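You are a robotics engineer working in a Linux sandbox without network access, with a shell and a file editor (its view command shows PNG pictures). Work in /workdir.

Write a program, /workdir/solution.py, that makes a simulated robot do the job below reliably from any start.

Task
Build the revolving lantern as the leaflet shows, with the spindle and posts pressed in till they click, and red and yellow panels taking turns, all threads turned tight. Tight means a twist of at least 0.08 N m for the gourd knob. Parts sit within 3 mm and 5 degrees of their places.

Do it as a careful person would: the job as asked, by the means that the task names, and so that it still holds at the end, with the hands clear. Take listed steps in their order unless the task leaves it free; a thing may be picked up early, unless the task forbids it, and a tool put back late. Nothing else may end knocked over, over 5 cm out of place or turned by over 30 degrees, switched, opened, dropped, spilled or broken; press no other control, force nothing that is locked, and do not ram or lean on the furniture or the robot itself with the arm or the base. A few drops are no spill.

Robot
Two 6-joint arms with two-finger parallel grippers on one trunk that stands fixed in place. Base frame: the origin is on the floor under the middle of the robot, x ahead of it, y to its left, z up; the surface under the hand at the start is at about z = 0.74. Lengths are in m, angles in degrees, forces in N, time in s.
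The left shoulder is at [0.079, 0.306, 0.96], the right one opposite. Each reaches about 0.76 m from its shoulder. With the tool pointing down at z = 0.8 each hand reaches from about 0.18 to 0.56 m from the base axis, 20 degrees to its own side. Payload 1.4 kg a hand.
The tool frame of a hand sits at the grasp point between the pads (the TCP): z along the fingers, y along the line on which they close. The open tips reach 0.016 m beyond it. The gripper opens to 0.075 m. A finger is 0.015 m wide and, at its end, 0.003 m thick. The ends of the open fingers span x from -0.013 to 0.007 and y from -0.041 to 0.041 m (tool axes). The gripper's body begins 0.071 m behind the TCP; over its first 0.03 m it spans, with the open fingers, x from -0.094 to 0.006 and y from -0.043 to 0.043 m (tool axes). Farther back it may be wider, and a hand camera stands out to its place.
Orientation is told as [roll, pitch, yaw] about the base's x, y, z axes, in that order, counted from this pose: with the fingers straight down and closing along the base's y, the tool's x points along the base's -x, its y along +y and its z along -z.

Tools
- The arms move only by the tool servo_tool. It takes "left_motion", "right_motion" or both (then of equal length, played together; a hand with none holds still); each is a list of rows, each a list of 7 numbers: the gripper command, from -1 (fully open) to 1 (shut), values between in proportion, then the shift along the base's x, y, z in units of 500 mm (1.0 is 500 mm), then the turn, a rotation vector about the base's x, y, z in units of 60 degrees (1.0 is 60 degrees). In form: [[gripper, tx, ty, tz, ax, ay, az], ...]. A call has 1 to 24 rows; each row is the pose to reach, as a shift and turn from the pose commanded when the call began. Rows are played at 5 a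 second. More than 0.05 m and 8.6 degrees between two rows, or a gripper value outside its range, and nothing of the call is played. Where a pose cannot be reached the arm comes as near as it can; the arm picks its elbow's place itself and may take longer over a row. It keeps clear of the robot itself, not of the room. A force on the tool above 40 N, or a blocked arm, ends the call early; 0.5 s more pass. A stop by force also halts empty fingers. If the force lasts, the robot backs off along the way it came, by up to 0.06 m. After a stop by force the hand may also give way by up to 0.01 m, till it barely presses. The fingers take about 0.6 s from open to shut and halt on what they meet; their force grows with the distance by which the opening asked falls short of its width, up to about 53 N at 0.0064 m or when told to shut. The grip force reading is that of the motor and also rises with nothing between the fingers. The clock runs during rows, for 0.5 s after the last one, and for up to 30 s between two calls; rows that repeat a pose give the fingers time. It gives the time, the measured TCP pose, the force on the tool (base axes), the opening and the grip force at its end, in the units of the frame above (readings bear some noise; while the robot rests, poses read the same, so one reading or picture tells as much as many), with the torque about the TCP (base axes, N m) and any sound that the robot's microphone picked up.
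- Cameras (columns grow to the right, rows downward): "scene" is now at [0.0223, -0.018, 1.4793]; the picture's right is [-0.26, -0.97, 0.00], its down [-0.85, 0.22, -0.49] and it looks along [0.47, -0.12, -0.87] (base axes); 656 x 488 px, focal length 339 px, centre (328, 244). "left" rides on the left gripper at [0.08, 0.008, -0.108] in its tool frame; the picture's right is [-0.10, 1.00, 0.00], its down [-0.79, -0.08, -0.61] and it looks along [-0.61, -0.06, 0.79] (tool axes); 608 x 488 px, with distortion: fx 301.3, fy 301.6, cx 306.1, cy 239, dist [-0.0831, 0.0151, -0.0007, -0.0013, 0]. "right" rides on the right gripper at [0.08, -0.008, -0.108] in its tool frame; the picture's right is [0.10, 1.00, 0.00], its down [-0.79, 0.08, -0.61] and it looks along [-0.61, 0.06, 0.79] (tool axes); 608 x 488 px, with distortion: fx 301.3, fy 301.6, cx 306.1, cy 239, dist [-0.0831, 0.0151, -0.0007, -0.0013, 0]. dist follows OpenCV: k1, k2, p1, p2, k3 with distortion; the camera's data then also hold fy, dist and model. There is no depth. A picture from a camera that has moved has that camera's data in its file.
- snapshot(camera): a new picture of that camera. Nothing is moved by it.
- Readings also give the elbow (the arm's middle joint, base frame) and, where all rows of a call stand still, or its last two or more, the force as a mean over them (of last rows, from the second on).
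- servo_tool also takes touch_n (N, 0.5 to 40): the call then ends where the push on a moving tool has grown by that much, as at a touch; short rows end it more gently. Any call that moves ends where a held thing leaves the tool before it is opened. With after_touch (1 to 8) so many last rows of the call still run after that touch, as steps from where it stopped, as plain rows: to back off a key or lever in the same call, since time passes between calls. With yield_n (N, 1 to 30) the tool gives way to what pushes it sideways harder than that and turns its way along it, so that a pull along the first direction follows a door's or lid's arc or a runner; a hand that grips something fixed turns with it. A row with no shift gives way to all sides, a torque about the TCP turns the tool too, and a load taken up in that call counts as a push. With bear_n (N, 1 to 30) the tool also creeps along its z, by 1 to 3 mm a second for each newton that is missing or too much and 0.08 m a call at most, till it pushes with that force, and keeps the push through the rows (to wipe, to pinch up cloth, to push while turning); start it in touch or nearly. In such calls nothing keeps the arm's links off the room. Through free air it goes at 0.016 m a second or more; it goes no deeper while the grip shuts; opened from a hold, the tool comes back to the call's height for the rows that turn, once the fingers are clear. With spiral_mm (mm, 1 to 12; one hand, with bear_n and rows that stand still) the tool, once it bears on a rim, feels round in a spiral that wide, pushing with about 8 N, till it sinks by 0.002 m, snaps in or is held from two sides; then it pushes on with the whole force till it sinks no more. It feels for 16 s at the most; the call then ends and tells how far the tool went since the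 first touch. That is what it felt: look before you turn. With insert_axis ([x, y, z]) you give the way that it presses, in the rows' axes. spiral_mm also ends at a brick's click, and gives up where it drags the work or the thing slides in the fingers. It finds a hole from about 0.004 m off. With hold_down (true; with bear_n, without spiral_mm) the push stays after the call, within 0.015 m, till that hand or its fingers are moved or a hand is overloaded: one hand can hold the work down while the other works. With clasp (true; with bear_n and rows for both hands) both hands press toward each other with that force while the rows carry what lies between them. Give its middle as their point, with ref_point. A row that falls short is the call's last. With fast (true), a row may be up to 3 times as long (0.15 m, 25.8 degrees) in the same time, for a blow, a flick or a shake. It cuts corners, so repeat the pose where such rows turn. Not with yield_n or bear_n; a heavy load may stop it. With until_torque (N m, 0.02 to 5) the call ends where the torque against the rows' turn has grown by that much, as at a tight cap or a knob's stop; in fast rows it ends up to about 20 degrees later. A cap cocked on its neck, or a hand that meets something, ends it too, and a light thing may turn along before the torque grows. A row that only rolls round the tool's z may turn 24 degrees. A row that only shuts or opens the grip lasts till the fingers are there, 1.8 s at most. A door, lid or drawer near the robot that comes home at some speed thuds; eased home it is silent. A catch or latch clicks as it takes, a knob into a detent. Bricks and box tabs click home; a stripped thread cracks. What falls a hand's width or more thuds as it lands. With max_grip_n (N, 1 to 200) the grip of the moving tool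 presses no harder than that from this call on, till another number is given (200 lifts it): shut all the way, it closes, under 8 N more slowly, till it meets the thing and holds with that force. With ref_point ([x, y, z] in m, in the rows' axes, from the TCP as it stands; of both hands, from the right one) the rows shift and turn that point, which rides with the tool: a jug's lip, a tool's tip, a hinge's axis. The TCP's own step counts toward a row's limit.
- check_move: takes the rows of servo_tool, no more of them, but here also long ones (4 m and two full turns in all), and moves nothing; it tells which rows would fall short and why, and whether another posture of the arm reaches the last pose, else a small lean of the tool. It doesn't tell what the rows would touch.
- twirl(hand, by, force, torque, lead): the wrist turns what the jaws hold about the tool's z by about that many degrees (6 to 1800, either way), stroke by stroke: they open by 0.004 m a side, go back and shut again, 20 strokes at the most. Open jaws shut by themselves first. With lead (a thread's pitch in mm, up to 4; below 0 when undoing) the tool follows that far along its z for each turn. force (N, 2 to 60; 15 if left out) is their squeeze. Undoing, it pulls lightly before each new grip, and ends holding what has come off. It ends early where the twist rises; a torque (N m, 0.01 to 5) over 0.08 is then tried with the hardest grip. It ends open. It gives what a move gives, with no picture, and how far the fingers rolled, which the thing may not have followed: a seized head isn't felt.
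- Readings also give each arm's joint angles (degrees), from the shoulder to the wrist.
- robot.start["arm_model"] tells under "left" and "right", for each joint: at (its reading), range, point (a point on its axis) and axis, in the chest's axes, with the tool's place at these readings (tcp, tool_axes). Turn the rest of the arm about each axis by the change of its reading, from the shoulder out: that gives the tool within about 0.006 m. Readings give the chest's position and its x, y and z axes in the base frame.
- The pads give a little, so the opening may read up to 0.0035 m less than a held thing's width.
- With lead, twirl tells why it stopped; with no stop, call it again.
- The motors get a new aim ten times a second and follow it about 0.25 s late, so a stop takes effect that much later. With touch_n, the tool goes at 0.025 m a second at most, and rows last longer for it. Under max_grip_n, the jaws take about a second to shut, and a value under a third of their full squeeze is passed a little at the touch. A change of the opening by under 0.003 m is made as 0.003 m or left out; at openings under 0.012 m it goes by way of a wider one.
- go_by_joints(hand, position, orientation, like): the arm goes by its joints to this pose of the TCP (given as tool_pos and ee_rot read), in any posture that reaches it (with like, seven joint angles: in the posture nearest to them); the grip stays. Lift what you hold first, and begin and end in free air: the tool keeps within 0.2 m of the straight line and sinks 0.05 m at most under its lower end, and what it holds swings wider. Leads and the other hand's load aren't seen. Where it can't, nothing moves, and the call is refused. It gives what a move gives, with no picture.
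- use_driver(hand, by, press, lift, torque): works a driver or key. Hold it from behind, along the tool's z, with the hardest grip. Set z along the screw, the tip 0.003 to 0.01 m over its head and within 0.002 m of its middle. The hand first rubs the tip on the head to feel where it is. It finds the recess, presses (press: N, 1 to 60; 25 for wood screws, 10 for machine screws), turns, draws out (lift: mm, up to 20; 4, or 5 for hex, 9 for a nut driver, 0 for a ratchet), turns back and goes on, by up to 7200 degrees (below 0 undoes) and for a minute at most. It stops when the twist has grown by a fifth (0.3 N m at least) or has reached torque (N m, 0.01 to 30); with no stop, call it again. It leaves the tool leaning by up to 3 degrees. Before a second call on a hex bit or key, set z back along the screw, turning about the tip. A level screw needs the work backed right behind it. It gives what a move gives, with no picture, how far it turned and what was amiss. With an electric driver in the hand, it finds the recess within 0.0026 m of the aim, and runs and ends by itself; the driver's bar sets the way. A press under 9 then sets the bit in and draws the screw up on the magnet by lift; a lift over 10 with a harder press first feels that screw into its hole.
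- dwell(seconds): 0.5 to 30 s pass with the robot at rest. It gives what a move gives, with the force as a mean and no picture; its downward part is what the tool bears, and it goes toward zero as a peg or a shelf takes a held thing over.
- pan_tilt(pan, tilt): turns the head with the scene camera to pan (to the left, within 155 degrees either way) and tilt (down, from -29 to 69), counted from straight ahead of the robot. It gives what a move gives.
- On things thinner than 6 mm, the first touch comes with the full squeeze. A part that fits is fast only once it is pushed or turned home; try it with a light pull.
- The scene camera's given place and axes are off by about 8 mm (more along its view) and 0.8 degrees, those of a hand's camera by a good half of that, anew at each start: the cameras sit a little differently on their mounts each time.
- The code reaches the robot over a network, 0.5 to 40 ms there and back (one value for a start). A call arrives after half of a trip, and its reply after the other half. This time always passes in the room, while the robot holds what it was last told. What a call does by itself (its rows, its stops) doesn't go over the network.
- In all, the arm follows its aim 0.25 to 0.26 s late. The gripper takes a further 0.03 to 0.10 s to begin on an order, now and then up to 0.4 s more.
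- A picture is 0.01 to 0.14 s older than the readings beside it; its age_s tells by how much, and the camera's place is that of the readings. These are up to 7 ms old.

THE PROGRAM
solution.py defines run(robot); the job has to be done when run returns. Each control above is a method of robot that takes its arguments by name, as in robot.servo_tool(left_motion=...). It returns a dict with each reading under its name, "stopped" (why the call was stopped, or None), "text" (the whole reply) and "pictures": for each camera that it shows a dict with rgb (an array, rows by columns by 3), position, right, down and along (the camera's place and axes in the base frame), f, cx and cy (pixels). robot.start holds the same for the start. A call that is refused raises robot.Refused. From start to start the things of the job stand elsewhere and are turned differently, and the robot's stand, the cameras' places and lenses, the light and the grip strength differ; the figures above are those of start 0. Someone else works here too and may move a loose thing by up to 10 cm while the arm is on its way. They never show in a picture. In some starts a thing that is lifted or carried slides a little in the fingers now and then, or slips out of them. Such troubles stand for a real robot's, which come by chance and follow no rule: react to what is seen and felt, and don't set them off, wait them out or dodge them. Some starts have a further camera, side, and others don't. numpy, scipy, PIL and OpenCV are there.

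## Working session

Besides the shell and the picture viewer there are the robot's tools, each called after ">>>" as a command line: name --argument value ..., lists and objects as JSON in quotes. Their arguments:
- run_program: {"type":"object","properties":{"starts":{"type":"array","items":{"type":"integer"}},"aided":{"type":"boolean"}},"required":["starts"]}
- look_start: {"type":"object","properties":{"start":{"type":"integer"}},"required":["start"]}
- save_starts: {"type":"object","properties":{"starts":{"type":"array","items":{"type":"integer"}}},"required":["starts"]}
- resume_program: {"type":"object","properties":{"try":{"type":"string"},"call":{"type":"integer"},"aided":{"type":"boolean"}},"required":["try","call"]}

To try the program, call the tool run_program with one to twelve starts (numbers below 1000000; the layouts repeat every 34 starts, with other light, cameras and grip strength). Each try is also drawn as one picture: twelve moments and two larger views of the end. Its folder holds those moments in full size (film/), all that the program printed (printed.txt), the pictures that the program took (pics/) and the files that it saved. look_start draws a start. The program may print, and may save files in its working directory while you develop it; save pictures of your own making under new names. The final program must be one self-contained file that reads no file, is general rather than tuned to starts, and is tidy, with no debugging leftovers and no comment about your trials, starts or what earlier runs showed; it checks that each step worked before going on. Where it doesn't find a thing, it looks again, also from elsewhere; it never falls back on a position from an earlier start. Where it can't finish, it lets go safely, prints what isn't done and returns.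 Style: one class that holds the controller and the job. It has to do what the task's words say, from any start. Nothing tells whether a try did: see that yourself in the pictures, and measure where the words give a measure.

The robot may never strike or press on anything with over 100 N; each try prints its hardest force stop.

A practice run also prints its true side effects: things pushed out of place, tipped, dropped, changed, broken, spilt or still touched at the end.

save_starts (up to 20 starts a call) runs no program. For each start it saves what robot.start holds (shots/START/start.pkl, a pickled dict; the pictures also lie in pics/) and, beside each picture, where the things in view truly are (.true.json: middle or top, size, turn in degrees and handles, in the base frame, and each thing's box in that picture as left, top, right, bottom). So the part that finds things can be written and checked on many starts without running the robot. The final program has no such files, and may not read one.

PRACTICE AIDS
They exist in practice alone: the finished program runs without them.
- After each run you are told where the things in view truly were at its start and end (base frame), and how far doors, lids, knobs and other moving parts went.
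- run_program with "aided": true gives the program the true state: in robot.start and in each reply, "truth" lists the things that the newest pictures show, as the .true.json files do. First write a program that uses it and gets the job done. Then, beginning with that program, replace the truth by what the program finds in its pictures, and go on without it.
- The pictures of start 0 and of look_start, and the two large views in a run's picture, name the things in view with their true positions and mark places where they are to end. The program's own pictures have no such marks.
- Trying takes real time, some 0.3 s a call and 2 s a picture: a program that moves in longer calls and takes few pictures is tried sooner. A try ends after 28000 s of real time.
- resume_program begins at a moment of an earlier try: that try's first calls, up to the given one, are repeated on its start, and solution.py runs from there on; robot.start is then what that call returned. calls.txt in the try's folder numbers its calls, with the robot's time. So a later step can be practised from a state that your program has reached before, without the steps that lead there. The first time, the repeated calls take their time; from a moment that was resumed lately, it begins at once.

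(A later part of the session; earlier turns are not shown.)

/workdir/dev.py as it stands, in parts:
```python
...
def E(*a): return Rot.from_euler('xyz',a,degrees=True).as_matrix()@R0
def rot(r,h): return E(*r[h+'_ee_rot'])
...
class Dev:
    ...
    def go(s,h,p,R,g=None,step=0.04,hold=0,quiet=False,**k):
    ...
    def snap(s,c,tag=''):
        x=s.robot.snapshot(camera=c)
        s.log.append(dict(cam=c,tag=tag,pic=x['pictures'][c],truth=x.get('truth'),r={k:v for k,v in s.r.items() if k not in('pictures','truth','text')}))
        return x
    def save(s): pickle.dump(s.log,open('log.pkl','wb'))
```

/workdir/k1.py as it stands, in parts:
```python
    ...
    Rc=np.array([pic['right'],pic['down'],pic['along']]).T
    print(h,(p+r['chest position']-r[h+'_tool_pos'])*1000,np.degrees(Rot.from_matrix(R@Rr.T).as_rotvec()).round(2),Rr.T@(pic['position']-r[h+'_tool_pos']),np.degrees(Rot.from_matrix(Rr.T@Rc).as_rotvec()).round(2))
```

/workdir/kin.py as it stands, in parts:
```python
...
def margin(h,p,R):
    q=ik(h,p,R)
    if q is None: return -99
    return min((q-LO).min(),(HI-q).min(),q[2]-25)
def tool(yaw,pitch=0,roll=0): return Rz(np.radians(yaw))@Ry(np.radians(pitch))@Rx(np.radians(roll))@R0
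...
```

View /workdir/v/m.png

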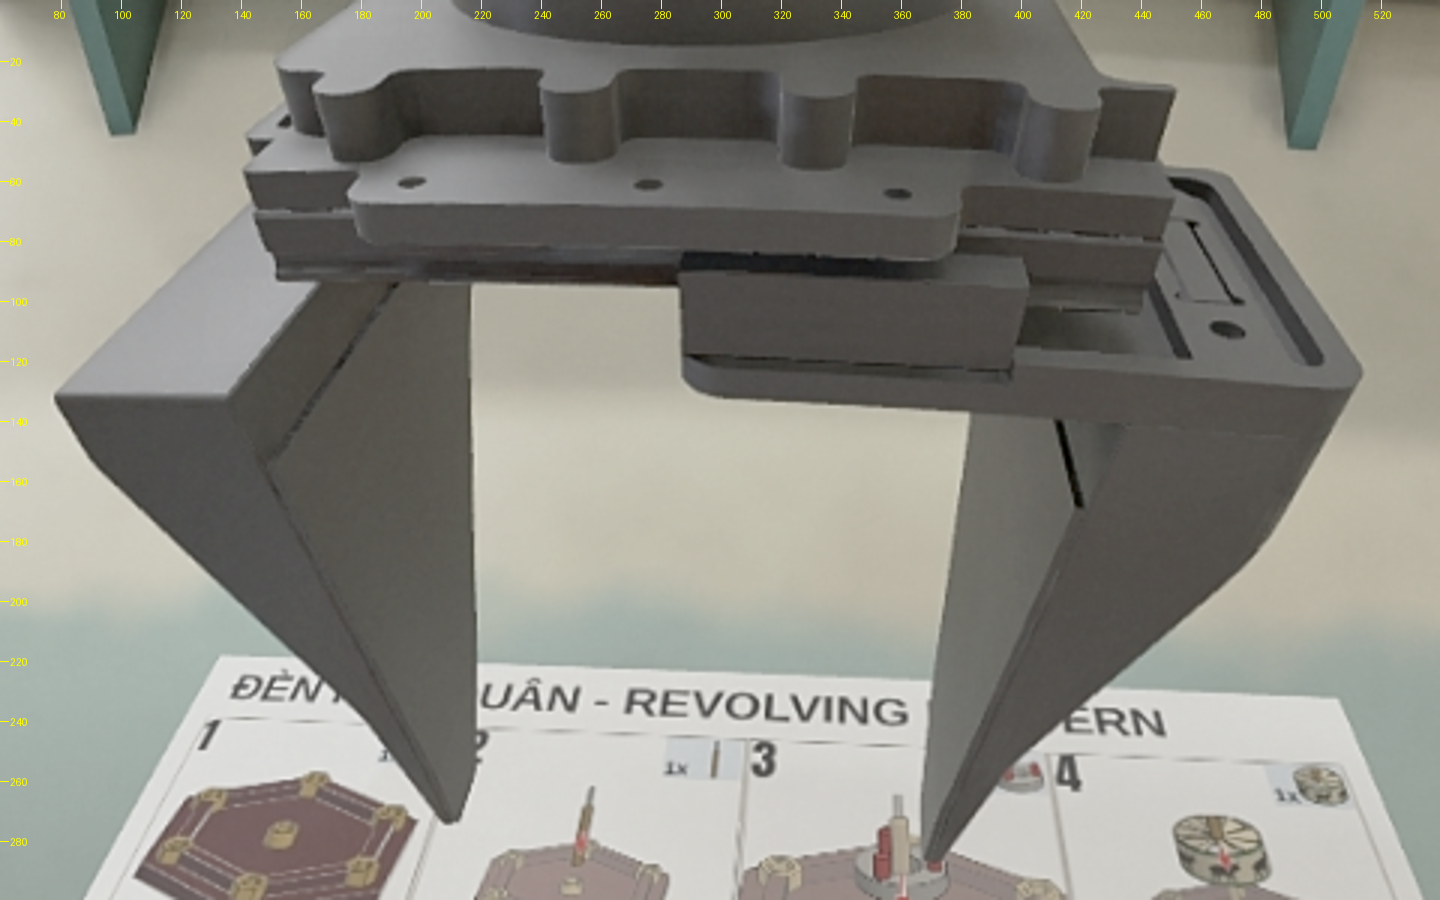

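```bash
cd /workdir; cat > solution.py <<'E'
import sys; sys.path.insert(0,'/workdir')
from dev import *
import kin
def run(robot):
    d=Dev(robot); rng=np.random.default_rng(1)
    B=[t for t in robot.start['truth'] if t['name']=='lantern base'][0]['centre']
    home={'left':[.28,.43,.97],'right':[.24,-.49,.99]}
    d.go('right',home['right'],E(0,0,0),quiet=True)
    for h in('right','left'):
        s=1 if h=='left' else -1
        az=np.degrees(np.arctan2(B[1]-.3*s,B[0]-.06))
        n=0
        d.go(h,[.3,.12*s,.98],kin.tool(az,-20),quiet=True)
        while n<16:
            p=np.array([B[0]+rng.uniform(-.1,.1),B[1]+rng.uniform(-.08,.08),rng.uniform(.93,1.03)])
            R=kin.tool(az+rng.uniform(-70,70),rng.uniform(-35,0),rng.uniform(-5,5))
            c=p+R@[.08,0,-.108];a=R@[-.61,0,.79];r=np.array(B)-c;r/=np.linalg.norm(r);rt=R.T@r
            if not(-32<np.degrees(np.arctan2(rt[0],rt[2]))<-8 and abs(rt[1])<.2): continue
            p0,Ra=d.cmd[h];rv=Rot.from_matrix(R@Ra.T).as_rotvec()
            if min(kin.margin(h,p0+(p-p0)*t,Rot.from_rotvec(rv*t).as_matrix()@Ra) for t in np.linspace(0,1,8))<3: continue
            n+=1
            d.go(h,p,R,g=[-1,-1,-.3,.3,1][n%5],hold=3,quiet=True);d.snap(h,'cal');d.log[-1]['cmd']=d.cmd[h]
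        p=np.array([B[0],B[1],.92]);R=kin.tool(az,-25);p[:2]+=.05*R[:2,0]*-1
        d.go(h,p+[0,0,.05],R,g=-1,quiet=True);d.go(h,p,R,quiet=True);d.snap(h,'step');d.log[-1]['cmd']=d.cmd[h]
        d.snap('scene','scene')
        if h=='right':
          for ax in range(3):
            for st in (1,1,1,1,1,1,-1,-1,-1,-1,-1,-1,-1,-1):
                p=p.copy();p[ax]+=st*.001
                d.go(h,p,R,quiet=True)
                print(ax,st,((np.array(d.r[h+'_tool_pos'])-p)*1000).round(1),np.degrees(Rot.from_matrix(rot(d.r,h)@R.T).as_rotvec()).round(2),d.r[h+'_ft_force'])
        d.go(h,p+[0,0,.06],R,quiet=True)
        d.go(h,home[h],E(0,0,0),quiet=True)
    d.save()
E
```

```text
(no output)
```

>>> run_program --starts '[1,8]' --aided true

```text
start 1: the program ran to its end; ended at 128 s after 121 calls; force stops 0; side effects: none; picture: runs/005_start1/film.png
truly, at the start (base frame, m): lantern base middle [0.36, -0.05, 0.756], turned -90.0 degrees; candle ring middle [0.401, -0.517, 0.756], turned -86.0 degrees; paper rotor middle [0.321, -0.38, 0.778], turned -80.0 degrees; red lantern panel middle [0.46, -0.222, 0.81], turned 0.0 degrees; yellow lantern panel middle [0.46, -0.306, 0.81], turned 0.0 degrees; red lantern panel middle [0.46, -0.26, 0.81], turned 0.0 degrees; yellow lantern panel middle [0.46, -0.348, 0.81], turned 0.0 degrees; red lantern panel middle [0.46, -0.386, 0.81], turned 0.0 degrees; yellow lantern panel middle [0.46, -0.428, 0.81], turned 0.0 degrees; lantern crown middle [0.291, 0.271, 0.762], turned -100.0 degrees; lantern spindle middle [0.465, 0.11, 0.806], turned -90.0 degrees; grooved post middle [0.465, 0.35, 0.824], turned -90.0 degrees; grooved post middle [0.465, 0.31, 0.824], turned -90.0 degrees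; grooved post middle [0.465, 0.27, 0.824], turned -90.0 degrees; grooved post middle [0.465, 0.23, 0.824], turned -90.0 degrees; grooved post middle [0.465, 0.19, 0.824], turned -90.0 degrees
truly, at the end (base frame, m): lantern base middle [0.36, -0.05, 0.756], turned -90.0 degrees; candle ring middle [0.401, -0.517, 0.756], turned -86.0 degrees; paper rotor middle [0.321, -0.38, 0.778], turned -80.0 degrees; red lantern panel middle [0.46, -0.222, 0.81], turned 0.0 degrees; yellow lantern panel middle [0.46, -0.306, 0.81], turned 0.0 degrees; red lantern panel middle [0.46, -0.26, 0.81], turned 0.0 degrees; yellow lantern panel middle [0.46, -0.348, 0.81], turned 0.0 degrees; red lantern panel middle [0.46, -0.386, 0.81], turned 0.0 degrees; yellow lantern panel middle [0.46, -0.428, 0.81], turned 0.0 degrees; lantern crown middle [0.291, 0.271, 0.762], turned -100.0 degrees; lantern spindle middle [0.465, 0.11, 0.806], turned -90.0 degrees; grooved post middle [0.465, 0.35, 0.824], turned -90.0 degrees; grooved post middle [0.465, 0.31, 0.824], turned -90.0 degrees; grooved post middle [0.465, 0.27, 0.824], turned -90.0 degrees; grooved post middle [0.465, 0.23, 0.824], turned -90.0 degrees; grooved post middle [0.465, 0.19, 0.824], turned -90.0 degrees
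0 1 [-0.5  1.   2. ] [ 0.13 -0.15  0.09] [-0.5, -0.3, 0.5]
0 1 [-1.2  1.2  1.2] [ 0.13 -0.15  0.09] [-1.4, -1.1, -1.7]
0 1 [-1.6  0.8  0.3] [ 0.    0.   -0.01] [-1.3, -1.3, -0.8]
0 1 [-1.   0.1  0.5] [-0.01 -0.13 -0.05] [-2.5, -1.0, -1.0]
0 1 [-0.6 -0.3  0.3] [-0.01 -0.13 -0.05] [-1.3, -0.9, -0.7]
0 1 [-0.9  0.4  0.7] [-0.01 -0.13 -0.05] [-2.4, -1.9, -0.6]
0 -1 [-0.1  0.6  0.6] [-0.01 -0.13 -0.05] [0.1, 0.4, 0.3]
0 -1 [1.  0.3 0.9] [-0.01 -0.13 -0.05] [2.9, 3.3, 0.3]
0 -1 [-0.3 -0.  -1.2] [-0.2   0.1   0.05] [-2.0, -0.8, -1.4]
0 -1 [ 0.4 -0.2 -1.4] [-0.2   0.1   0.05] [0.7, 1.4, 0.3]
0 -1 [ 0.4 -0.1 -1.4] [-0.26  0.17  0.05] [2.2, 0.8, 1.6]
0 -1 [ 1.5 -0.2 -1.4] [-0.26  0.17  0.05] [1.1, 0.8, 0.4]
0 -1 [ 0.4 -0.8 -2.4] [-0.26  0.31  0.09] [0.9, 1.2, 0.6]
0 -1 [ 1.3 -0.7 -2.5] [-0.26  0.31  0.19] [1.7, 1.0, -0.1]
1 1 [-0.4 -0.6 -2.4] [-0.19  0.37  0.24] [0.2, -0.9, -0.2]
1 1 [-0.9 -1.1 -2.3] [-0.19  0.37  0.24] [-0.1, -0.5, -0.9]
1 1 [-0.5 -0.8 -1.1] [-0.06  0.21  0.24] [-1.9, -1.2, -1.0]
1 1 [-0.8 -1.  -0.6] [0.08 0.19 0.18] [-1.1, -1.0, -0.2]
1 1 [ 0.2 -0.5  0.4] [0.2  0.04 0.18] [-2.5, -3.1, -1.7]
1 1 [0.4 0.2 1.3] [ 0.27 -0.04  0.18] [0.5, 1.5, 0.0]
1 -1 [0.6 0.8 1.3] [ 0.27 -0.04  0.18] [-0.4, 0.2, -0.4]
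1 -1 [0.7 1.  0.6] [0.14 0.12 0.08] [0.9, 1.1, -0.1]
1 -1 [ 0.1  0.8 -0.4] [0.01 0.27 0.08] [0.2, 0.9, 1.2]
1 -1 [-0.8  0.7 -1.1] [-0.05  0.35  0.08] [2.0, 2.0, -1.0]
1 -1 [-0.8  1.5 -1.4] [-0.05  0.35  0.08] [1.3, 0.9, 0.4]
1 -1 [-1.3  1.4 -2.1] [-0.12  0.42  0.08] [0.5, 1.8, 0.4]
1 -1 [-0.8  1.2 -1.9] [-0.19  0.37  0.04] [1.5, 1.8, 0.1]
1 -1 [-1.   1.3 -2.2] [-0.19  0.37 -0.06] [1.5, 0.9, -2.2]
2 1 [-1.   1.4 -2.8] [-0.12  0.29 -0.06] [0.8, 1.4, -0.9]
2 1 [-1.5  1.  -4.1] [-0.25  0.44 -0.06] [-0.3, 0.3, -0.3]
2 1 [-1.2  1.1 -3.9] [-0.25  0.44 -0.06] [-0.4, 0.3, -0.3]
2 1 [-1.4  0.8 -3.3] [-0.19  0.37 -0.06] [-3.3, -2.0, -2.1]
2 1 [-1.2  1.  -3.4] [-0.12  0.29 -0.06] [-1.5, 0.0, -0.7]
2 1 [-1.6  0.4 -3.7] [-0.19  0.37 -0.06] [-0.9, -0.6, -0.7]
2 -1 [-1.3  0.1 -2.8] [-0.25  0.44  0.04] [-0.9, -0.3, -1.0]
2 -1 [-1.3  1.3 -1.6] [-0.19  0.37  0.04] [0.4, 0.5, 1.4]
2 -1 [-0.8  0.8 -0.4] [-0.12  0.29  0.04] [0.2, -0.4, -0.3]
2 -1 [-0.6  0.9  0. ] [-0.06  0.21  0.04] [0.7, -0.7, 0.0]
2 -1 [-0.3  1.2  0.8] [0.01 0.13 0.04] [1.2, 0.6, -0.3]
2 -1 [-0.9  0.4 -0.9] [-0.12  0.29 -0.06] [-4.0, -2.1, -2.7]
2 -1 [-0.7  0.9  0.2] [-0.06  0.21  0.04] [0.7, 1.4, 1.0]
2 -1 [-0.3  1.1  1.3] [0.07 0.06 0.04] [0.8, 0.5, -0.2]

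start 8: the program ran to its end; ended at 128 s after 121 calls; force stops 0; side effects: none; picture: runs/005_start8/film.png
truly, at the start (base frame, m): lantern base middle [0.36, -0.05, 0.756], turned -90.0 degrees; candle ring middle [0.259, -0.486, 0.756], turned -79.0 degrees; paper rotor middle [0.322, -0.267, 0.778], turned 71.0 degrees; red lantern panel middle [0.46, -0.222, 0.81], turned 0.0 degrees; yellow lantern panel middle [0.46, -0.306, 0.81], turned 0.0 degrees; red lantern panel middle [0.46, -0.26, 0.81], turned 0.0 degrees; yellow lantern panel middle [0.46, -0.348, 0.81], turned 0.0 degrees; red lantern panel middle [0.46, -0.386, 0.81], turned 0.0 degrees; yellow lantern panel middle [0.46, -0.428, 0.81], turned 0.0 degrees; lantern crown middle [0.263, 0.235, 0.762], turned -87.0 degrees; lantern spindle middle [0.465, 0.11, 0.806], turned -90.0 degrees; grooved post middle [0.465, 0.35, 0.824], turned -90.0 degrees; grooved post middle [0.465, 0.31, 0.824], turned -90.0 degrees; grooved post middle [0.465, 0.27, 0.824], turned -90.0 degrees; grooved post middle [0.465, 0.23, 0.824], turned -90.0 degrees; grooved post middle [0.465, 0.19, 0.824], turned -90.0 degrees
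truly, at the end (base frame, m): lantern base middle [0.36, -0.05, 0.756], turned -90.0 degrees; candle ring middle [0.259, -0.486, 0.756], turned -79.0 degrees; paper rotor middle [0.322, -0.267, 0.778], turned 71.0 degrees; red lantern panel middle [0.46, -0.222, 0.81], turned 0.0 degrees; yellow lantern panel middle [0.46, -0.306, 0.81], turned 0.0 degrees; red lantern panel middle [0.46, -0.26, 0.81], turned 0.0 degrees; yellow lantern panel middle [0.46, -0.348, 0.81], turned 0.0 degrees; red lantern panel middle [0.46, -0.386, 0.81], turned 0.0 degrees; yellow lantern panel middle [0.46, -0.428, 0.81], turned 0.0 degrees; lantern crown middle [0.263, 0.235, 0.762], turned -87.0 degrees; lantern spindle middle [0.465, 0.11, 0.806], turned -90.0 degrees; grooved post middle [0.465, 0.35, 0.824], turned -90.0 degrees; grooved post middle [0.465, 0.31, 0.824], turned -90.0 degrees; grooved post middle [0.465, 0.27, 0.824], turned -90.0 degrees; grooved post middle [0.465, 0.23, 0.824], turned -90.0 degrees; grooved post middle [0.465, 0.19, 0.824], turned -90.0 degrees
0 1 [-0.2  1.1  1.3] [ 0.19 -0.23  0.29] [-1.4, -1.0, -0.5]
0 1 [-0.7  0.7  1.1] [ 0.13 -0.15  0.19] [-2.0, -2.4, -0.8]
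0 1 [-0.7  0.5  0.9] [ 0.13 -0.15  0.19] [-1.8, -0.9, 0.8]
0 1 [-0.3  0.1  0.8] [ 0.06 -0.21  0.15] [-1.5, -1.3, -1.2]
0 1 [-1.3  0.1  0.8] [ 0.06 -0.21  0.15] [-1.4, -0.9, 0.3]
0 1 [-0.5  0.9  1.3] [ 0.12 -0.29  0.15] [-1.6, -1.1, -1.1]
0 -1 [0.6 0.8 1.3] [ 0.12 -0.29  0.15] [0.1, 0.9, 0.5]
0 -1 [0.8 0.8 0.8] [ 0.06 -0.21  0.15] [3.7, 2.3, 0.9]
0 -1 [ 0.6  0.4 -0.8] [-0.07 -0.06  0.15] [1.0, 0.9, 1.2]
0 -1 [ 0.2 -0.2 -2.1] [-0.2   0.1   0.25] [1.1, 0.2, 0.2]
0 -1 [ 0.9  0.3 -2.3] [-0.2   0.1   0.25] [1.8, 1.2, -0.2]
0 -1 [ 0.6 -0.6 -2.1] [-0.13  0.15  0.29] [0.3, 0.0, 0.8]
0 -1 [ 1.5 -0.5 -2.1] [-0.19  0.23  0.29] [1.0, 0.3, 0.5]
0 -1 [ 1.  -0.  -2.3] [-0.19  0.23  0.29] [1.1, 0.5, 1.0]
1 1 [ 0.1 -0.  -2.2] [-0.12  0.29  0.34] [0.3, -0.3, 0.2]
1 1 [-0.2 -0.6 -2.2] [-0.12  0.29  0.34] [-0.8, -0.5, -0.3]
1 1 [ 0.3 -1.3 -1.9] [-0.06  0.21  0.24] [-3.8, -3.4, -1.5]
1 1 [-0.  -1.  -0.6] [0.01 0.13 0.34] [-0.2, -0.4, -1.2]
1 1 [ 0.8 -0.9  0.3] [ 0.13 -0.02  0.34] [-0.2, -1.1, -0.1]
1 1 [-0.6 -0.6  0.4] [0.2  0.04 0.38] [-0.9, -1.5, -0.4]
1 -1 [-0.3 -0.   0.4] [0.2  0.04 0.28] [-0.8, -1.3, -0.4]
1 -1 [-0.4  1.1  0.4] [ 0.27 -0.04  0.28] [-0.3, -0.7, 0.3]
1 -1 [ 0.5  1.3 -0.4] [0.2  0.04 0.18] [0.7, 1.6, 1.0]
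1 -1 [ 0.2  2.4 -0.3] [0.2  0.04 0.28] [-0.1, -0.1, 0.3]
1 -1 [-0.6  1.3 -1.9] [-0.06  0.21  0.24] [1.4, 1.5, -0.9]
1 -1 [-1.8  1.2 -3.1] [-0.12  0.29  0.24] [1.3, 1.1, -0.3]
1 -1 [-1.3  1.5 -3.1] [-0.12  0.29  0.24] [1.5, 1.6, -0.6]
1 -1 [-0.5  1.5 -2.8] [-0.06  0.21  0.24] [-0.2, -0.1, 0.0]
2 1 [-0.2  1.1 -3.6] [-0.13  0.15  0.19] [0.0, 0.9, -0.9]
2 1 [-0.3  0.1 -4.4] [-0.26  0.31  0.19] [1.1, -0.9, 0.0]
2 1 [-0.2  0.5 -3.8] [-0.19  0.23  0.19] [2.0, 0.7, -0.3]
2 1 [-0.8  0.1 -3.5] [-0.19  0.23  0.19] [0.4, 0.1, -0.8]
2 1 [-0.7 -0.2 -4.3] [-0.19  0.23  0.19] [-0.3, 0.1, -1.1]
2 1 [-0.3  0.6 -3.5] [-0.13  0.15  0.19] [-0.6, -0.3, 0.2]
2 -1 [-0.2  0.7 -2.5] [-0.13  0.15  0.19] [1.1, 0.5, -0.7]
2 -1 [-0.2 -0.  -2.4] [-0.13  0.15  0.19] [0.9, 0.7, 0.2]
2 -1 [-0.3  0.2 -2.1] [-0.13  0.15  0.19] [1.4, 1.1, 0.6]
2 -1 [-0.2 -0.1 -1.8] [-0.13  0.02  0.15] [2.6, 2.4, 0.6]
2 -1 [-0.6 -0.1 -1.5] [-0.13  0.02  0.15] [1.1, 0.2, -0.4]
2 -1 [-0.6 -0.  -1. ] [-0.06  0.08  0.19] [1.0, 0.3, -0.3]
2 -1 [-0.7  0.7 -0.5] [-0.13  0.02  0.25] [0.7, -0.1, 1.5]
2 -1 [0.4 0.6 0.7] [-0.01 -0.13  0.15] [0.1, 0.4, 1.2]
```

```bash
cd /workdir; mkdir -p src; cat > src/a_head.py <<'E'
"""Builds the revolving lantern: spindle, candle ring, rotor, posts, panels, crown and knob.

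The arms' readings are only roughly true, so every grasp and every fit is steered by the
cameras: solid models of the parts and of the fingers are fitted to the edges in the pictures.
"""
from types import SimpleNamespace as Record

import cv2
import numpy as np
from scipy.spatial.transform import Rotation

TABLE = 0.74
MM = 1e-3
DEG = np.pi / 180
UP = np.array([0.0, 0.0, 1.0])
SIDE = {"left": 1, "right": -1}


# ---------------------------------------------------------------- poses

def shift(x=0.0, y=0.0, z=0.0):
    pose = np.eye(4)
    pose[:3, 3] = x, y, z
    return pose


def turn(x=0.0, y=0.0, z=0.0):
    """The pose of a rotation vector, given in degrees."""
    pose = np.eye(4)
    pose[:3, :3] = Rotation.from_rotvec(np.array([x, y, z], float) * DEG).as_matrix()
    return pose


def inverse(pose):
    return np.linalg.inv(pose)


def carry(pose, points):
    return np.asarray(points) @ pose[:3, :3].T + pose[:3, 3]


def from_twist(twist):
    return shift(*twist[:3]) @ turn(*(np.asarray(twist[3:]) / DEG))


def to_twist(pose):
    return np.r_[pose[:3, 3], Rotation.from_matrix(pose[:3, :3]).as_rotvec()]


def heading(pose):
    """Where the pose's x axis points, in degrees about the vertical."""
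    return np.arctan2(pose[1, 0], pose[0, 0]) / DEG


def lean(pose):
    """The angle between the pose's z axis and the vertical, in degrees."""
    return np.arccos(np.clip(pose[2, 2], -1, 1)) / DEG


def wrap(angle, period=360):
    return (angle + period / 2) % period - period / 2


def spread(place, angle):
    """Six standard deviations from millimetres and degrees (one or three values each)."""
    return np.r_[np.broadcast_to(place, 3) * MM, np.broadcast_to(angle, 3) * DEG]


FINGERS_DOWN = turn(y=180)


def tool_pose(point, yaw=0.0, pitch=0.0):
    """A hand at a point; a negative pitch points its fingers ahead along the yaw."""
    return shift(*point) @ turn(z=yaw) @ turn(y=pitch) @ FINGERS_DOWN

E
cat > src/c_vision.py <<'E'

# ---------------------------------------------------------------- solids and frames

COLOURS = {name: np.array(tone) for name, tone in {
    "table": (-0.13, -0.10, 5.0), "maroon": (0.33, 0.05, 4.35), "gold": (0.20, 0.68, 4.8),
    "wood": (0.16, 0.36, 4.8), "rack": (0.24, 0.26, 4.4), "red": (0.80, 0.15, 4.4),
    "yellow": (0.18, 0.65, 4.7), "steel": (0.05, 0.06, 4.8), "paper": (0.05, 0.18, 5.1),
    "drum": (0.04, 0.16, 4.6), "finger": (0.03, 0.03, 4.0), "hole": (0.28, 0.40, 3.7),
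}.items()}
TONE_WEIGHT = np.array([1.0, 1.0, 0.3])


def polygon(radius, sides=20, start=0.0):
    angles = start * DEG + np.arange(sides) * 2 * np.pi / sides
    return radius * np.c_[np.cos(angles), np.sin(angles)]


def rectangle(x0, x1, y0, y1):
    return np.array([[x0, y0], [x1, y0], [x1, y1], [x0, y1]], float)


def solid(colour, lower, z0, z1, upper=None, place=None, traced=True):
    """A convex solid between two outlines (mm, anticlockwise). Untraced ones only hide others."""
    upper = lower if upper is None else upper
    n = len(lower)
    corners = np.r_[np.c_[lower, np.full(n, z0)], np.c_[upper, np.full(n, z1)]] * MM
    corners = corners if place is None else carry(place, corners)
    i, j = np.arange(n), (np.arange(n) + 1) % n
    normals = np.cross(corners[j + n] - corners[i], corners[i + n] - corners[j])
    axis = np.cross(corners[1] - corners[0], corners[2] - corners[1])
    normals = np.r_[normals, [-axis, axis]]
    normals /= np.linalg.norm(normals, axis=1, keepdims=True)
    return Record(
        colour=colour, corners=corners, normals=normals, traced=traced,
        offsets=(normals @ corners.T).max(1),
        edges=np.r_[np.c_[i, j], np.c_[i + n, j + n], np.c_[j, j + n]],
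        faces=np.r_[np.c_[i, i * 0 + n], np.c_[i, i * 0 + n + 1], np.c_[i, j]])


def lathe(colour, profile, sides=20, place=None, traced=True):
    """Solids of a turned shape; the profile lists (height, radius) in mm."""
    return [solid(colour, polygon(r0, sides), z0, z1, polygon(r1, sides), place, traced)
            for (z0, r0), (z1, r1) in zip(profile, profile[1:]) if z1 > z0]


def frame(pose, parent=None, solids=(), sigma=None):
    """A frame that may carry solids. With sigma, a fit may move it that far in its own axes."""
    return Record(pose=pose, parent=parent, solids=list(solids), sigma=sigma)


def lineage(item):
    return [] if item is None else [item] + lineage(item.parent)


def placed(item):
    return np.eye(4) if item is None else placed(item.parent) @ item.pose


# ---------------------------------------------------------------- pictures

def camera_pose(picture):
    pose = shift(*picture["position"])
    axes = np.c_[picture["right"], picture["down"], picture["along"]]
    pose[:3, :3] = Rotation.from_matrix(axes).as_matrix()
    return pose


def make_view(picture, eye):
    """An undistorted picture with its tones (two of colour, one of brightness), seen from eye."""
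    rgb = np.asarray(picture["rgb"], np.float32)
    focal, centre = picture["f"], np.array([picture["cx"], picture["cy"]])
    if picture.get("dist") is not None:
        lens = np.array([[focal, 0, centre[0]], [0, picture.get("fy", focal), centre[1]], [0, 0, 1]])
        flat = np.array([[focal, 0, centre[0] + 24], [0, focal, centre[1] + 16], [0, 0, 1]])
        size = (rgb.shape[1] + 48, rgb.shape[0] + 32)
        maps = cv2.initUndistortRectifyMap(lens, np.asarray(picture["dist"], float), None, flat,
                                           size, cv2.CV_32FC1)
        valid = ((maps[0] > 1) & (maps[0] < rgb.shape[1] - 2)
                 & (maps[1] > 1) & (maps[1] < rgb.shape[0] - 2))
        rgb = cv2.remap(rgb, *maps, cv2.INTER_CUBIC, borderMode=cv2.BORDER_REPLICATE).clip(0, 255)
        centre = centre + (24, 16)
    else:
        valid = np.ones(rgb.shape[:2], bool)
    rgb = cv2.GaussianBlur(rgb, (0, 0), 0.6)
    log = np.log(rgb + 10)
    tones = np.dstack([log[..., 0] - log[..., 1], log[..., 1] - log[..., 2], log.mean(2)])
    return Record(rgb=rgb, tones=tones, valid=valid.astype(np.float32), focal=focal,
                  centre=centre - 0.5, eye=eye, bodies=[])


def project(view, points):
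    """Pixels of points that are given in the camera's axes."""
    return view.centre + view.focal * points[..., :2] / np.maximum(points[..., 2:], 1e-3)


def pixels_of(view, points):
    return project(view, carry(inverse(placed(view.eye)), points))


def on_level(view, pixels, height):
    """The points at a height that are seen at these pixels."""
    eye = placed(view.eye)
    pixels = np.atleast_2d(pixels)
    rays = np.c_[(pixels - view.centre) / view.focal, np.ones(len(pixels))] @ eye[:3, :3].T
    return eye[:3, 3] + rays * (height - eye[2, 3]) / np.minimum(rays[:, 2:], -1e-3)


def sample(image, pixels):
    flat = np.asarray(pixels, np.float32).reshape(-1, 2)
    rows = -(-len(flat) // 1024)
    grid = np.resize(flat, (rows, 1024, 2))
    values = cv2.remap(image, grid, None, cv2.INTER_LINEAR, borderValue=0)
    return values.reshape(rows * 1024, -1)[:len(flat)].reshape(pixels.shape[:-1] + image.shape[2:])


def cast(view, pixels, bodies):
    """Depth and expected tones at these pixels; the table is seen wherever no body is."""
    rays = np.c_[(pixels - view.centre) / view.focal, np.ones(len(pixels))]
    depth = np.full(len(pixels), 9.0)
    tones = np.tile(COLOURS["table"], (len(pixels), 1))
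    to_eye = inverse(placed(view.eye))
    for body in bodies:
        pose = placed(body)
        relative = to_eye @ pose
        origin, local = inverse(relative)[:3, 3], rays @ relative[:3, :3]
        for part in body.solids:
            outline = project(view, carry(relative, part.corners))
            near = np.flatnonzero(((pixels >= outline.min(0)) & (pixels <= outline.max(0))).all(1))
            if not len(near):
                continue
            slope = local[near] @ part.normals.T
            crossing = (part.offsets - part.normals @ origin) / np.where(slope == 0, 1e-12, slope)
            entries = np.where(slope < 0, crossing, -9)
            entry, face = entries.max(1), entries.argmax(1)
            hit = (entry < np.where(slope >= 0, crossing, 9).min(1)) & (entry > 0.01)
            hit &= entry < depth[near]
            depth[near[hit]] = entry[hit]
            tones[near[hit]] = COLOURS[part.colour]
            tones[near[hit], 2] += 0.45 * (part.normals[face[hit]] @ pose[2, :3] - 1) * (
                part.colour != "finger")
    return depth, tones


def trace(view, body, spacing=4.0):
    """Points on the body's visible edges, with the change of tone expected across each."""
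    relative = inverse(placed(view.eye)) @ placed(body)
    origin = inverse(relative)[:3, 3]
    lines = []
    for part in body.solids:
        if part.traced:
            facing = (part.normals @ origin > part.offsets)[part.faces]
            sharp = (part.normals[part.faces].prod(1).sum(1) < 0.7) & facing.all(1)
            lines.append(part.corners[part.edges[sharp | (facing[:, 0] != facing[:, 1])]])
    lines = np.concatenate(lines)
    seen = carry(relative, lines)
    keep = (seen[..., 2] > 0.03).all(1)
    lines, ends = lines[keep], project(view, seen[keep])
    lengths = np.linalg.norm(ends[:, 1] - ends[:, 0], axis=1).clip(1e-6, 900)
    bounds = np.r_[0, np.cumsum(lengths)]
    marks = np.arange(spacing / 2, bounds[-1], spacing)
    line = np.searchsorted(bounds, marks) - 1
    along = ((marks - bounds[line]) / lengths[line])[:, None]
    points = lines[line, 0] * (1 - along) + lines[line, 1] * along
    normals = (ends[line, 1] - ends[line, 0]) @ np.array([[0, 1], [-1, 0]])
    normals /= np.linalg.norm(normals, axis=1, keepdims=True)
    seen = carry(relative, points)
    pixels = project(view, seen)
    depth, tones = cast(view, np.r_[pixels - 1.2 * normals, pixels + 1.2 * normals], view.bodies)
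    depth, tones = depth.reshape(2, -1), tones.reshape(2, -1, 3)
    change = (tones[1] - tones[0]) * TONE_WEIGHT
    slack = 1.5 * MM + 4 * seen[:, 2] / view.focal
    keep = (depth.min(0) > seen[:, 2] - slack) & (np.linalg.norm(change, axis=1) > 0.09)
    keep &= depth.min(0) < seen[:, 2] + 2 * slack
    return Record(body=body, points=points[keep], pixels=pixels[keep], normals=normals[keep],
                  change=change[keep])


def evidence(view, edges, pixels):
    """How well (0 to 1) the picture shows each edge point's change of tone at its pixels."""
    step = 1.5 * edges.normals[:, None]
    change = (sample(view.tones, pixels + step) - sample(view.tones, pixels - step)) * TONE_WEIGHT
    size = np.linalg.norm(edges.change, axis=1)[:, None]
    along = (change * edges.change[:, None]).sum(2) / size
    agreement = along / (np.linalg.norm(change, axis=2) + 0.02)
    inside = sample(view.valid, pixels + step) * sample(view.valid, pixels - step) > 0.99
    return np.clip(along / (0.6 * size), 0, 1) * np.clip(1.25 * agreement, 0, 1) * inside


def match(view, edges, reach):
    """For each edge point, the offset along its normal to the edge in the picture, and a weight."""
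    offsets = np.arange(-reach - 2, reach + 2.01, 0.5)
    pixels = edges.pixels[:, None] + offsets[:, None] * edges.normals[:, None]
    profile = sample(view.rgb, pixels)
    slope = np.linalg.norm(profile[:, 2:] - profile[:, :-2], axis=2)
    before, middle, after = slope[:, :-2], slope[:, 1:-1], slope[:, 2:]
    offsets, support = offsets[2:-2], evidence(view, edges, pixels[:, 2:-2])
    score = support * (middle >= before) * (middle > after) * np.sqrt(middle / (middle + 15))
    best = (score * np.exp(-0.5 * (offsets / reach) ** 2)).argmax(1)
    pick = np.arange(len(best)), best
    curve = np.minimum(before[pick] - 2 * middle[pick] + after[pick], -1e-6)
    fine = np.clip(0.25 * (before[pick] - after[pick]) / curve, -0.25, 0.25)
    return offsets[best] + fine, np.where(score[pick] > 0.15, support[pick], 0)


def best_shift(view, bodies, reach):
    """The shift in pixels at which these bodies' edges agree best with the picture."""
    traces = [trace(view, body, 3.0) for body in bodies]
    edges = Record(**{key: np.concatenate([getattr(t, key) for t in traces])
                      for key in ("pixels", "normals", "change")})
    if len(edges.pixels) < 8:
        return np.zeros(2), 0.0
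    few = np.linspace(0, len(edges.pixels) - 1, min(len(edges.pixels), 250)).astype(int)
    edges = Record(**{key: value[few] for key, value in vars(edges).items()})
    steps = np.arange(-reach, reach + 0.1, 1.5)
    shifts = np.stack(np.meshgrid(steps, steps), -1).reshape(-1, 2)
    scores = np.concatenate([evidence(view, edges, edges.pixels[:, None] + chunk).mean(0)
                             for chunk in np.array_split(shifts, 1 + len(shifts) // 1000)])
    best = (scores * (1 - 0.15 * (shifts ** 2).sum(1) / reach ** 2)).argmax()
    return shifts[best], scores[best]


def edge_rows(view, edges, free):
    """The edge points' present pixels, and how they move along their normals with each frame."""
    eye = placed(view.eye)
    points = carry(placed(edges.body), edges.points)
    seen = carry(inverse(eye), points)
    depth = np.maximum(seen[:, 2:], 1e-3)
    pull = np.c_[edges.normals, -(edges.normals * seen[:, :2]).sum(1, keepdims=True) / depth]
    pull = (pull * view.focal / depth) @ eye[:3, :3].T
    rows = np.zeros((len(points), 6 * len(free)))
    for k, item in enumerate(free):
        sign = (any(item is f for f in lineage(edges.body))
                - any(item is f for f in lineage(view.eye)))
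        if sign:
            pose = placed(item)
            rows[:, 6 * k:6 * k + 3] = sign * pull @ pose[:3, :3]
            rows[:, 6 * k + 3:6 * k + 6] = sign * np.cross(points - pose[:3, 3], pull) @ pose[:3, :3]
    return project(view, seen), rows


def adjust(found, free, priors, scale):
    """Moves the free frames so that the edge points meet their matches, ignoring strays."""
    stiffness = np.concatenate([item.sigma for item in free]) ** -2.0
    for _ in range(4):
        normal = np.diag(stiffness)
        drift = np.concatenate([to_twist(inverse(p) @ f.pose) for p, f in zip(priors, free)])
        pull = -stiffness * drift
        for view, edges, goal, weight in found:
            pixels, rows = edge_rows(view, edges, free)
            miss = ((goal - pixels) * edges.normals).sum(1)
            weight = weight / (1 + (miss / scale) ** 2) ** 2 / max(scale, 1.2) ** 2
            normal += rows.T @ (rows * weight[:, None])
            pull += rows.T @ (weight * miss)
        step = np.linalg.solve(normal, pull)
        for k, item in enumerate(free):
            item.pose = item.pose @ from_twist(step[6 * k:6 * k + 6])
    return normal


def fit(sights, free, search=0, reaches=(6, 4, 2.5, 2)):
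    """Fits the free frames to sights, pairs of a view and the bodies to be matched in it.

    With search, the bodies are first looked for that many pixels around. Each body's `seen`
    becomes the share of its edge points that were found, and `count` their number.
    """
    priors = [item.pose.copy() for item in free]
    if search:
        found = []
        for view, bodies in sights:
            offset, _ = best_shift(view, bodies, search)
            for edges in (trace(view, body) for body in bodies):
                found.append((view, edges, edges.pixels + offset, np.ones(len(edges.pixels))))
        adjust(found, free, priors, 4.0 * search)
        adjust(found, free, priors, 8.0)
    for reach in reaches:
        found = []
        for view, bodies in sights:
            for edges in (trace(view, body) for body in bodies):
                if len(edges.pixels):
                    offset, weight = match(view, edges, reach)
                    found.append((view, edges, edges.pixels + offset[:, None] * edges.normals, weight))
        adjust(found, free, priors, reach / 2)
    for _, bodies in sights:
        for body in bodies:
            body.count, body.total = 0, 0
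    for view, edges, goal, weight in found:
        pixels, _ = edge_rows(view, edges, [])
        miss = ((goal - pixels) * edges.normals).sum(1)
        edges.body.count += int(((abs(miss) < 1.2) & (weight > 0.3)).sum())
        edges.body.total += int((sample(view.valid, pixels) > 0.99).sum())
    for _, bodies in sights:
        for body in bodies:
            body.seen = body.count / max(body.total, 1)
    return found

E
cat > vdev.py <<'E'
import glob,pickle,json,time
for f in ('a_head','c_vision'): exec(open(f'/workdir/src/{f}.py').read())
from PIL import Image,ImageDraw
np.set_printoptions(precision=3,suppress=True,linewidth=170)
def read_pose(r,h):
    T=shift(*r[h+'_tool_pos']);T[:3,:3]=Rotation.from_euler('xyz',r[h+'_ee_rot'],degrees=True).as_matrix()
    return T@FINGERS_DOWN
def tw(T): t=to_twist(T);return np.r_[t[:3]/MM,t[3:]/DEG].round(2)
def draw(view,bodies,s=2,box=None,rot=True,allb=False):
    im=cv2.resize(view.rgb.astype('u1'),None,fx=s,fy=s,interpolation=cv2.INTER_CUBIC)
    for b in bodies:
        e=trace(view,b,2.5)
        if not len(e.pixels): continue
        o,w=match(view,e,2)
        for p,oo,ww in zip(e.pixels,o,w):
            c=(0,255,0) if ww>.3 and abs(oo)<.7 else (255,255,0) if ww>.3 else (255,0,255)
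            q=np.round((p+.5)*s-.5).astype(int)
            if 0<=q[0]<im.shape[1]-1 and 0<=q[1]<im.shape[0]-1: im[q[1]:q[1]+(s>2)+1,q[0]:q[0]+(s>2)+1]=c
    if box is not None:
        box=np.maximum(np.array(box),0).astype(int);im=im[box[1]*s:box[3]*s,box[0]*s:box[2]*s]
    return im[::-1,::-1] if rot else im
def around(view,body,m=12):
    p=pixels_of(view,carry(placed(body),np.concatenate([s.corners for s in body.solids])))
    return np.r_[p.min(0)-m,p.max(0)+m]
def sheet(ims,cols=2,out='v/m.png'):
    h=max(i.shape[0] for i in ims);w=max(i.shape[1] for i in ims)
    M=np.zeros((h*((len(ims)+cols-1)//cols),w*cols,3),'u1')
    for k,i in enumerate(ims): M[k//cols*h:k//cols*h+i.shape[0],k%cols*w:k%cols*w+i.shape[1]]=i
    Image.fromarray(M).save(out)
def shape_fit(make,P,keys,items,iters=4,reach=2.5,prior=3.0):
    """items: list of (view, body, free frames, prior poses). body.solids=make(P) is rebuilt. Joint shape and pose refinement."""
    P=dict(P);P0=dict(P)
    for it in range(iters):
        S=make(P);dS=[]
        for k in keys:
            Q=dict(P);Q[k]+=.05;dS.append(make(Q))
        A=np.concatenate([s.corners[s.edges] for s in S if s.traced])
        dA=np.stack([(np.concatenate([s.corners[s.edges] for s in D if s.traced])-A)/.05 for D in dS],-1)
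        H=np.eye(len(keys))/prior**2;g=np.array([(P0[k]-P[k])/prior**2 for k in keys]);res=[]
        for view,body,free,pri in items:
            body.solids=S
            for _ in range(2):
                e=trace(view,body,3)
                if len(e.pixels)<5: break
                o,w=match(view,e,reach);goal=e.pixels+o[:,None]*e.normals
                adjust([(view,e,goal,w)],free,pri,reach/2.5)
            if len(e.pixels)<5: continue
            d=A[:,1]-A[:,0];L=(d*d).sum(1)+1e-14
            t=(((e.points[:,None]-A[:,0])*d).sum(2)/L).clip(0,1)
            j=np.linalg.norm(e.points[:,None]-A[:,0]-t[...,None]*d,axis=2).argmin(1);t=t[np.arange(len(j)),j][:,None,None]
            dP=dA[j,0]*(1-t)+dA[j,1]*t
            px,rows=edge_rows(view,e,free+[body]) if not any(f is body for f in free) else edge_rows(view,e,free)
            kb=[i for i,f in enumerate(free+[body]) if f is body][0]
            Js=np.einsum('ni,nik->nk',rows[:,6*kb:6*kb+3],dP);Jp=rows[:,:6*len(free)]
            miss=((goal-px)*e.normals).sum(1);w=w/(1+(miss/(reach/2.5))**2)**2/1.2**2
            st=np.concatenate([f.sigma for f in free])**-2.
            dr=np.concatenate([to_twist(inverse(p)@f.pose) for p,f in zip(pri,free)])
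            Hpp=Jp.T@(Jp*w[:,None])+np.diag(st);Hps=Jp.T@(Js*w[:,None]);gp=Jp.T@(w*miss)-st*dr
            H+=Js.T@(Js*w[:,None])-Hps.T@np.linalg.solve(Hpp,Hps);g+=Js.T@(w*miss)-Hps.T@np.linalg.solve(Hpp,gp)
            res.append(miss[w>.1])
        dx=np.linalg.solve(H,g)
        for k,x in zip(keys,dx): P[k]+=x
    sd=np.sqrt(np.diag(np.linalg.inv(H)));res=np.concatenate(res)
    print('rms %.3f n %d'%(res.std(),len(res)),' '.join('%s=%.2f(%.2f)'%(k,P[k],s) for k,s in zip(keys,sd)))
    S=make(P)
    for _,b,_,_ in items: b.solids=S
    return P
E
cat > t1.py <<'E'
from vdev import *
def base(P):
    S=[solid('maroon',polygon(P['R'],6),0,P['h'])]
    for k in range(6):
        T=turn(z=60*k)
        S.append(solid('gold',polygon(P['rs'],6),P['h'],P['hs'],place=T@shift(P['Rs']*MM)))
        S.append(solid('hole',polygon(P['ri'],6),P['hs']-1,P['hs']+.02,place=T@shift(P['Rs']*MM)))
        a=P['Rs']*np.cos(30*DEG)
        S.append(solid('maroon',rectangle(a-P['wi'],a+P['wo'],-35,35),P['h'],P['hr'],place=T@turn(z=30)))
    S+=lathe('gold',[(P['h'],P['rb']),(P['hb']-1.5,P['rb']),(P['hb'],P['rb']-1.5)])
    S+=lathe('hole',[(P['hb']-1,P['rh']),(P['hb']+.02,P['rh'])])
    return S
P=dict(R=116,h=16,rs=13,hs=30,Rs=90,ri=7,wi=6,wo=6,hr=29,rb=11,hb=33,rh=6.5)
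def grip():
    return [solid('finger',rectangle(-13,7,-6,6),-80,18,place=shift(0,s*.0435),traced=False) for s in(1,-1)]+[solid('finger',rectangle(-90,10,-80,80),-120,-65,traced=False)]
if __name__=='__main__':
  L=pickle.load(open('runs/004_start5/log.pkl','rb'));items=[]
  for i in (0,1,2,4):
    l=L[i];T=read_pose(l['r'],'right')
    tool=frame(T,solids=grip(),sigma=spread(8,4));eye=frame(inverse(T)@camera_pose(l['pic']),tool)
    v=make_view(l['pic'],eye);b=frame(shift(.36,-.05,TABLE)@turn(z=-90),solids=base(P));v.bodies=[b,tool]
    t=time.time();fit([(v,[b])],[tool],search=45,reaches=(12,8,6,4));print(tw(inverse(T)@tool.pose),b.seen,b.count,time.time()-t)
    items.append((v,b,[tool],[T]))
  P=shape_fit(base,P,[k for k in P if k!='R'],items,6,5)
  P=shape_fit(base,P,[k for k in P if k!='R'],items,4,2.5)
  sheet([draw(v,[b],2,(0,0,656,330)) for v,b,_,_ in (items[0],items[3])],1)
E
python3 t1.py
```

```text
[ 1.08 -2.77  0.42  0.22 -2.38  1.02] 0.6613832853025937 459 0.17297697067260742
[ 1.67 -0.75  2.38  0.38 -2.39  1.19] 0.5333333333333333 432 0.1914968490600586
[-1.34  0.47  4.56  0.61 -3.58  1.  ] 0.4863258026159334 409 0.19089078903198242
[ 2.49 -1.36  0.09 -0.39 -2.04  1.3 ] 0.520042194092827 493 0.2249760627746582
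rms 0.828 n 3441 h=17.68(1.07) rs=13.87(0.06) hs=30.58(1.07) Rs=90.87(0.06) ri=7.37(0.06) wi=5.53(0.06) wo=6.06(0.07) hr=30.92(1.07) rb=12.14(0.05) hb=31.48(1.08) rh=6.34(0.09)
rms 0.435 n 2838 h=18.03(1.04) rs=14.04(0.08) hs=30.63(1.04) Rs=91.00(0.08) ri=7.36(0.08) wi=5.66(0.08) wo=6.01(0.08) hr=31.31(1.04) rb=12.24(0.06) hb=31.49(1.05) rh=6.30(0.11)
```

View /workdir/v/m.png

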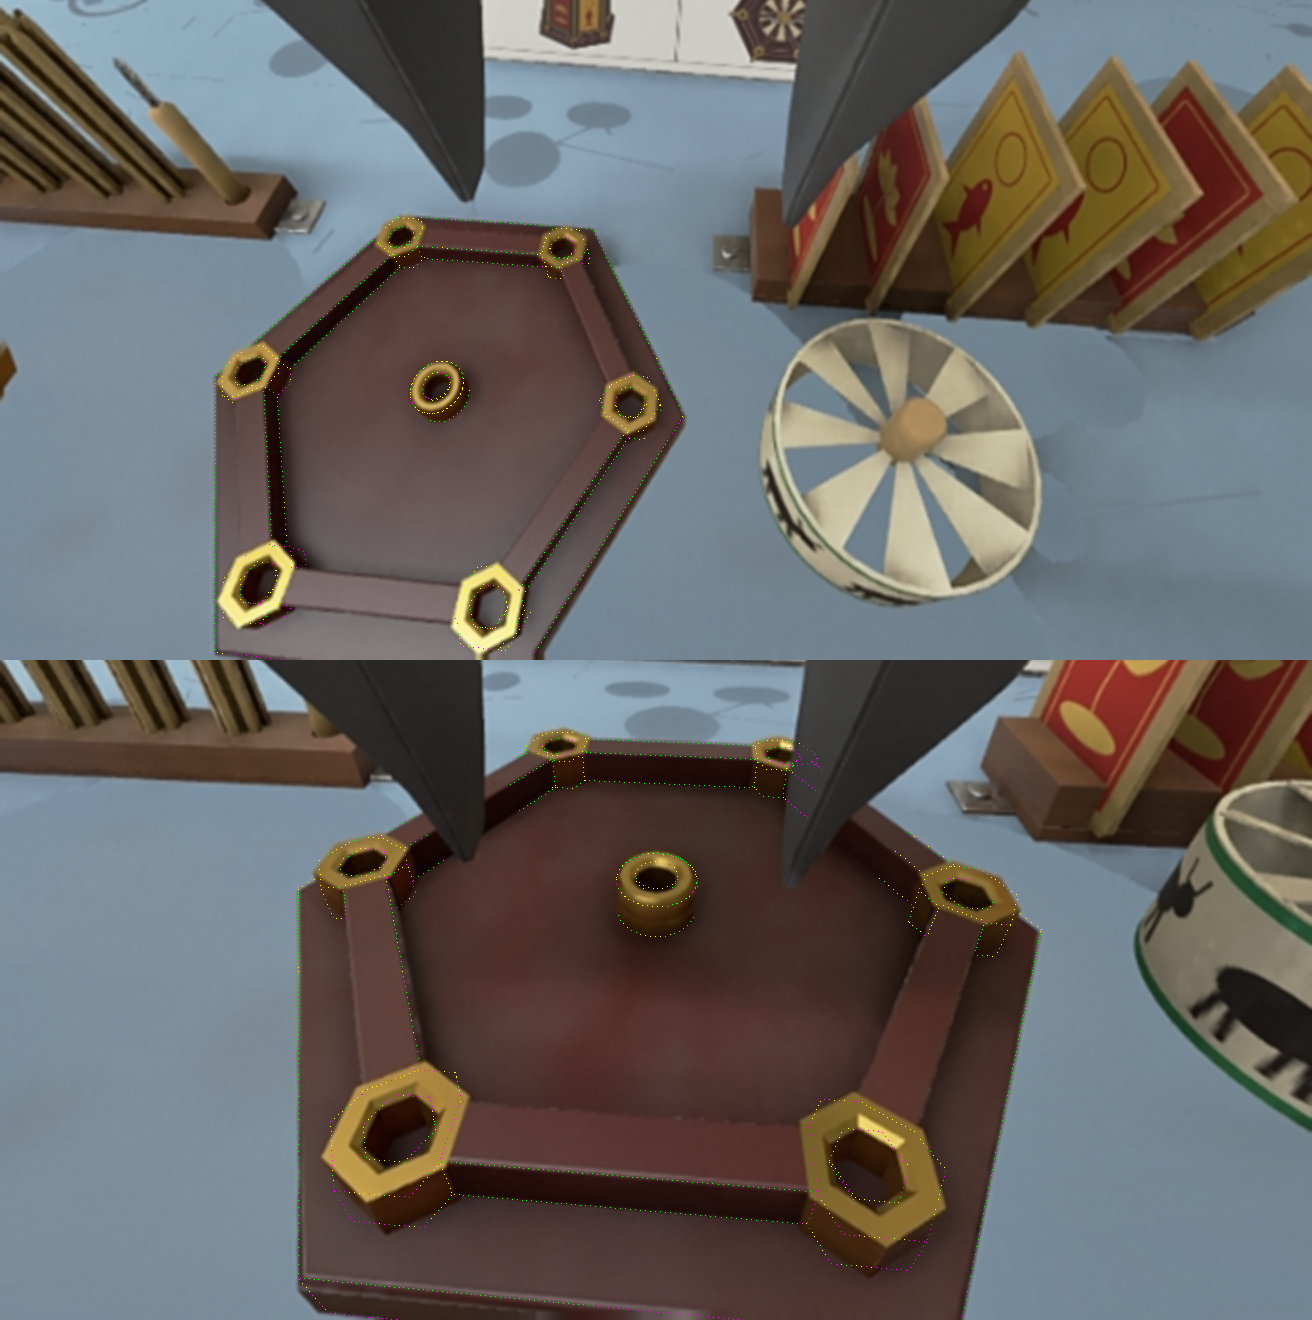

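```bash
cd /workdir; cat > t2.py <<'E'
from t1 import *
P=dict(R=116,h=18,rs=13.5,hs=33,Rs=90,ri=7,wi=6,wo=6,hr=31,rb=11.5,hb=33,rh=6.3)
items=[]
for run,idx in (('004_start5',(0,1,2,4)),('005_start1',range(0,36)),('005_start8',range(0,36,2))):
  L=pickle.load(open(f'runs/{run}/log.pkl','rb'))
  for i in idx:
    l=L[i];h=l['cam']
    if h=='scene':continue
    T=read_pose(l['r'],h)
    tool=frame(T,solids=grip(),sigma=spread(8,4));eye=frame(inverse(T)@camera_pose(l['pic']),tool)
    v=make_view(l['pic'],eye);b=frame(shift(.36,-.05,TABLE)@turn(z=-90),solids=base(P));v.bodies=[b,tool]
    fit([(v,[b])],[tool],search=45,reaches=(8,6,4));print('%.2f'%b.seen,end=' ')
    if b.seen>.35: items.append((v,b,[tool],[T]))
keys=[k for k in P if k not in('R','hs')]
P=shape_fit(base,P,keys,items,3,4)
P=shape_fit(base,P,keys,items,3,2.5)
P=shape_fit(base,P,keys,items,2,1.5)
sheet([draw(v,[b],2,around(v,b)) for v,b,_,_ in (items[3],items[10])],1)
E
time python3 t2.py
```

```text
0.63 0.52 0.46 0.51 0.71 0.62 0.73 0.74 0.76 0.72 0.68 0.78 0.75 0.70 0.72 0.66 0.63 0.75 0.67 0.75 0.68 0.65 0.61 0.59 0.67 0.72 0.68 0.66 0.68 0.66 0.66 0.59 0.61 0.64 0.65 0.67 0.68 0.14 0.72 0.73 0.79 0.66 0.75 0.76 0.60 0.72 0.62 0.63 0.60 0.75 0.64 0.62 0.65 0.62 0.69 0.62 rms 0.699 n 37823 h=18.76(0.05) rs=13.64(0.02) Rs=90.61(0.03) ri=7.41(0.03) wi=5.41(0.03) wo=5.95(0.03) hr=31.91(0.06) rb=11.45(0.03) hb=33.72(0.08) rh=6.92(0.06)
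rms 0.471 n 32934 h=18.90(0.06) rs=13.67(0.02) Rs=90.72(0.03) ri=7.47(0.03) wi=5.46(0.03) wo=5.89(0.03) hr=32.02(0.07) rb=11.35(0.04) hb=34.03(0.09) rh=7.31(0.07)
rms 0.299 n 27329 h=18.94(0.07) rs=13.68(0.03) Rs=90.74(0.04) ri=7.48(0.04) wi=5.47(0.04) wo=5.90(0.04) hr=32.05(0.08) rb=11.26(0.04) hb=34.19(0.11) rh=7.48(0.09)
real	0m34.608s
user	0m33.562s
sys	0m2.470s
```

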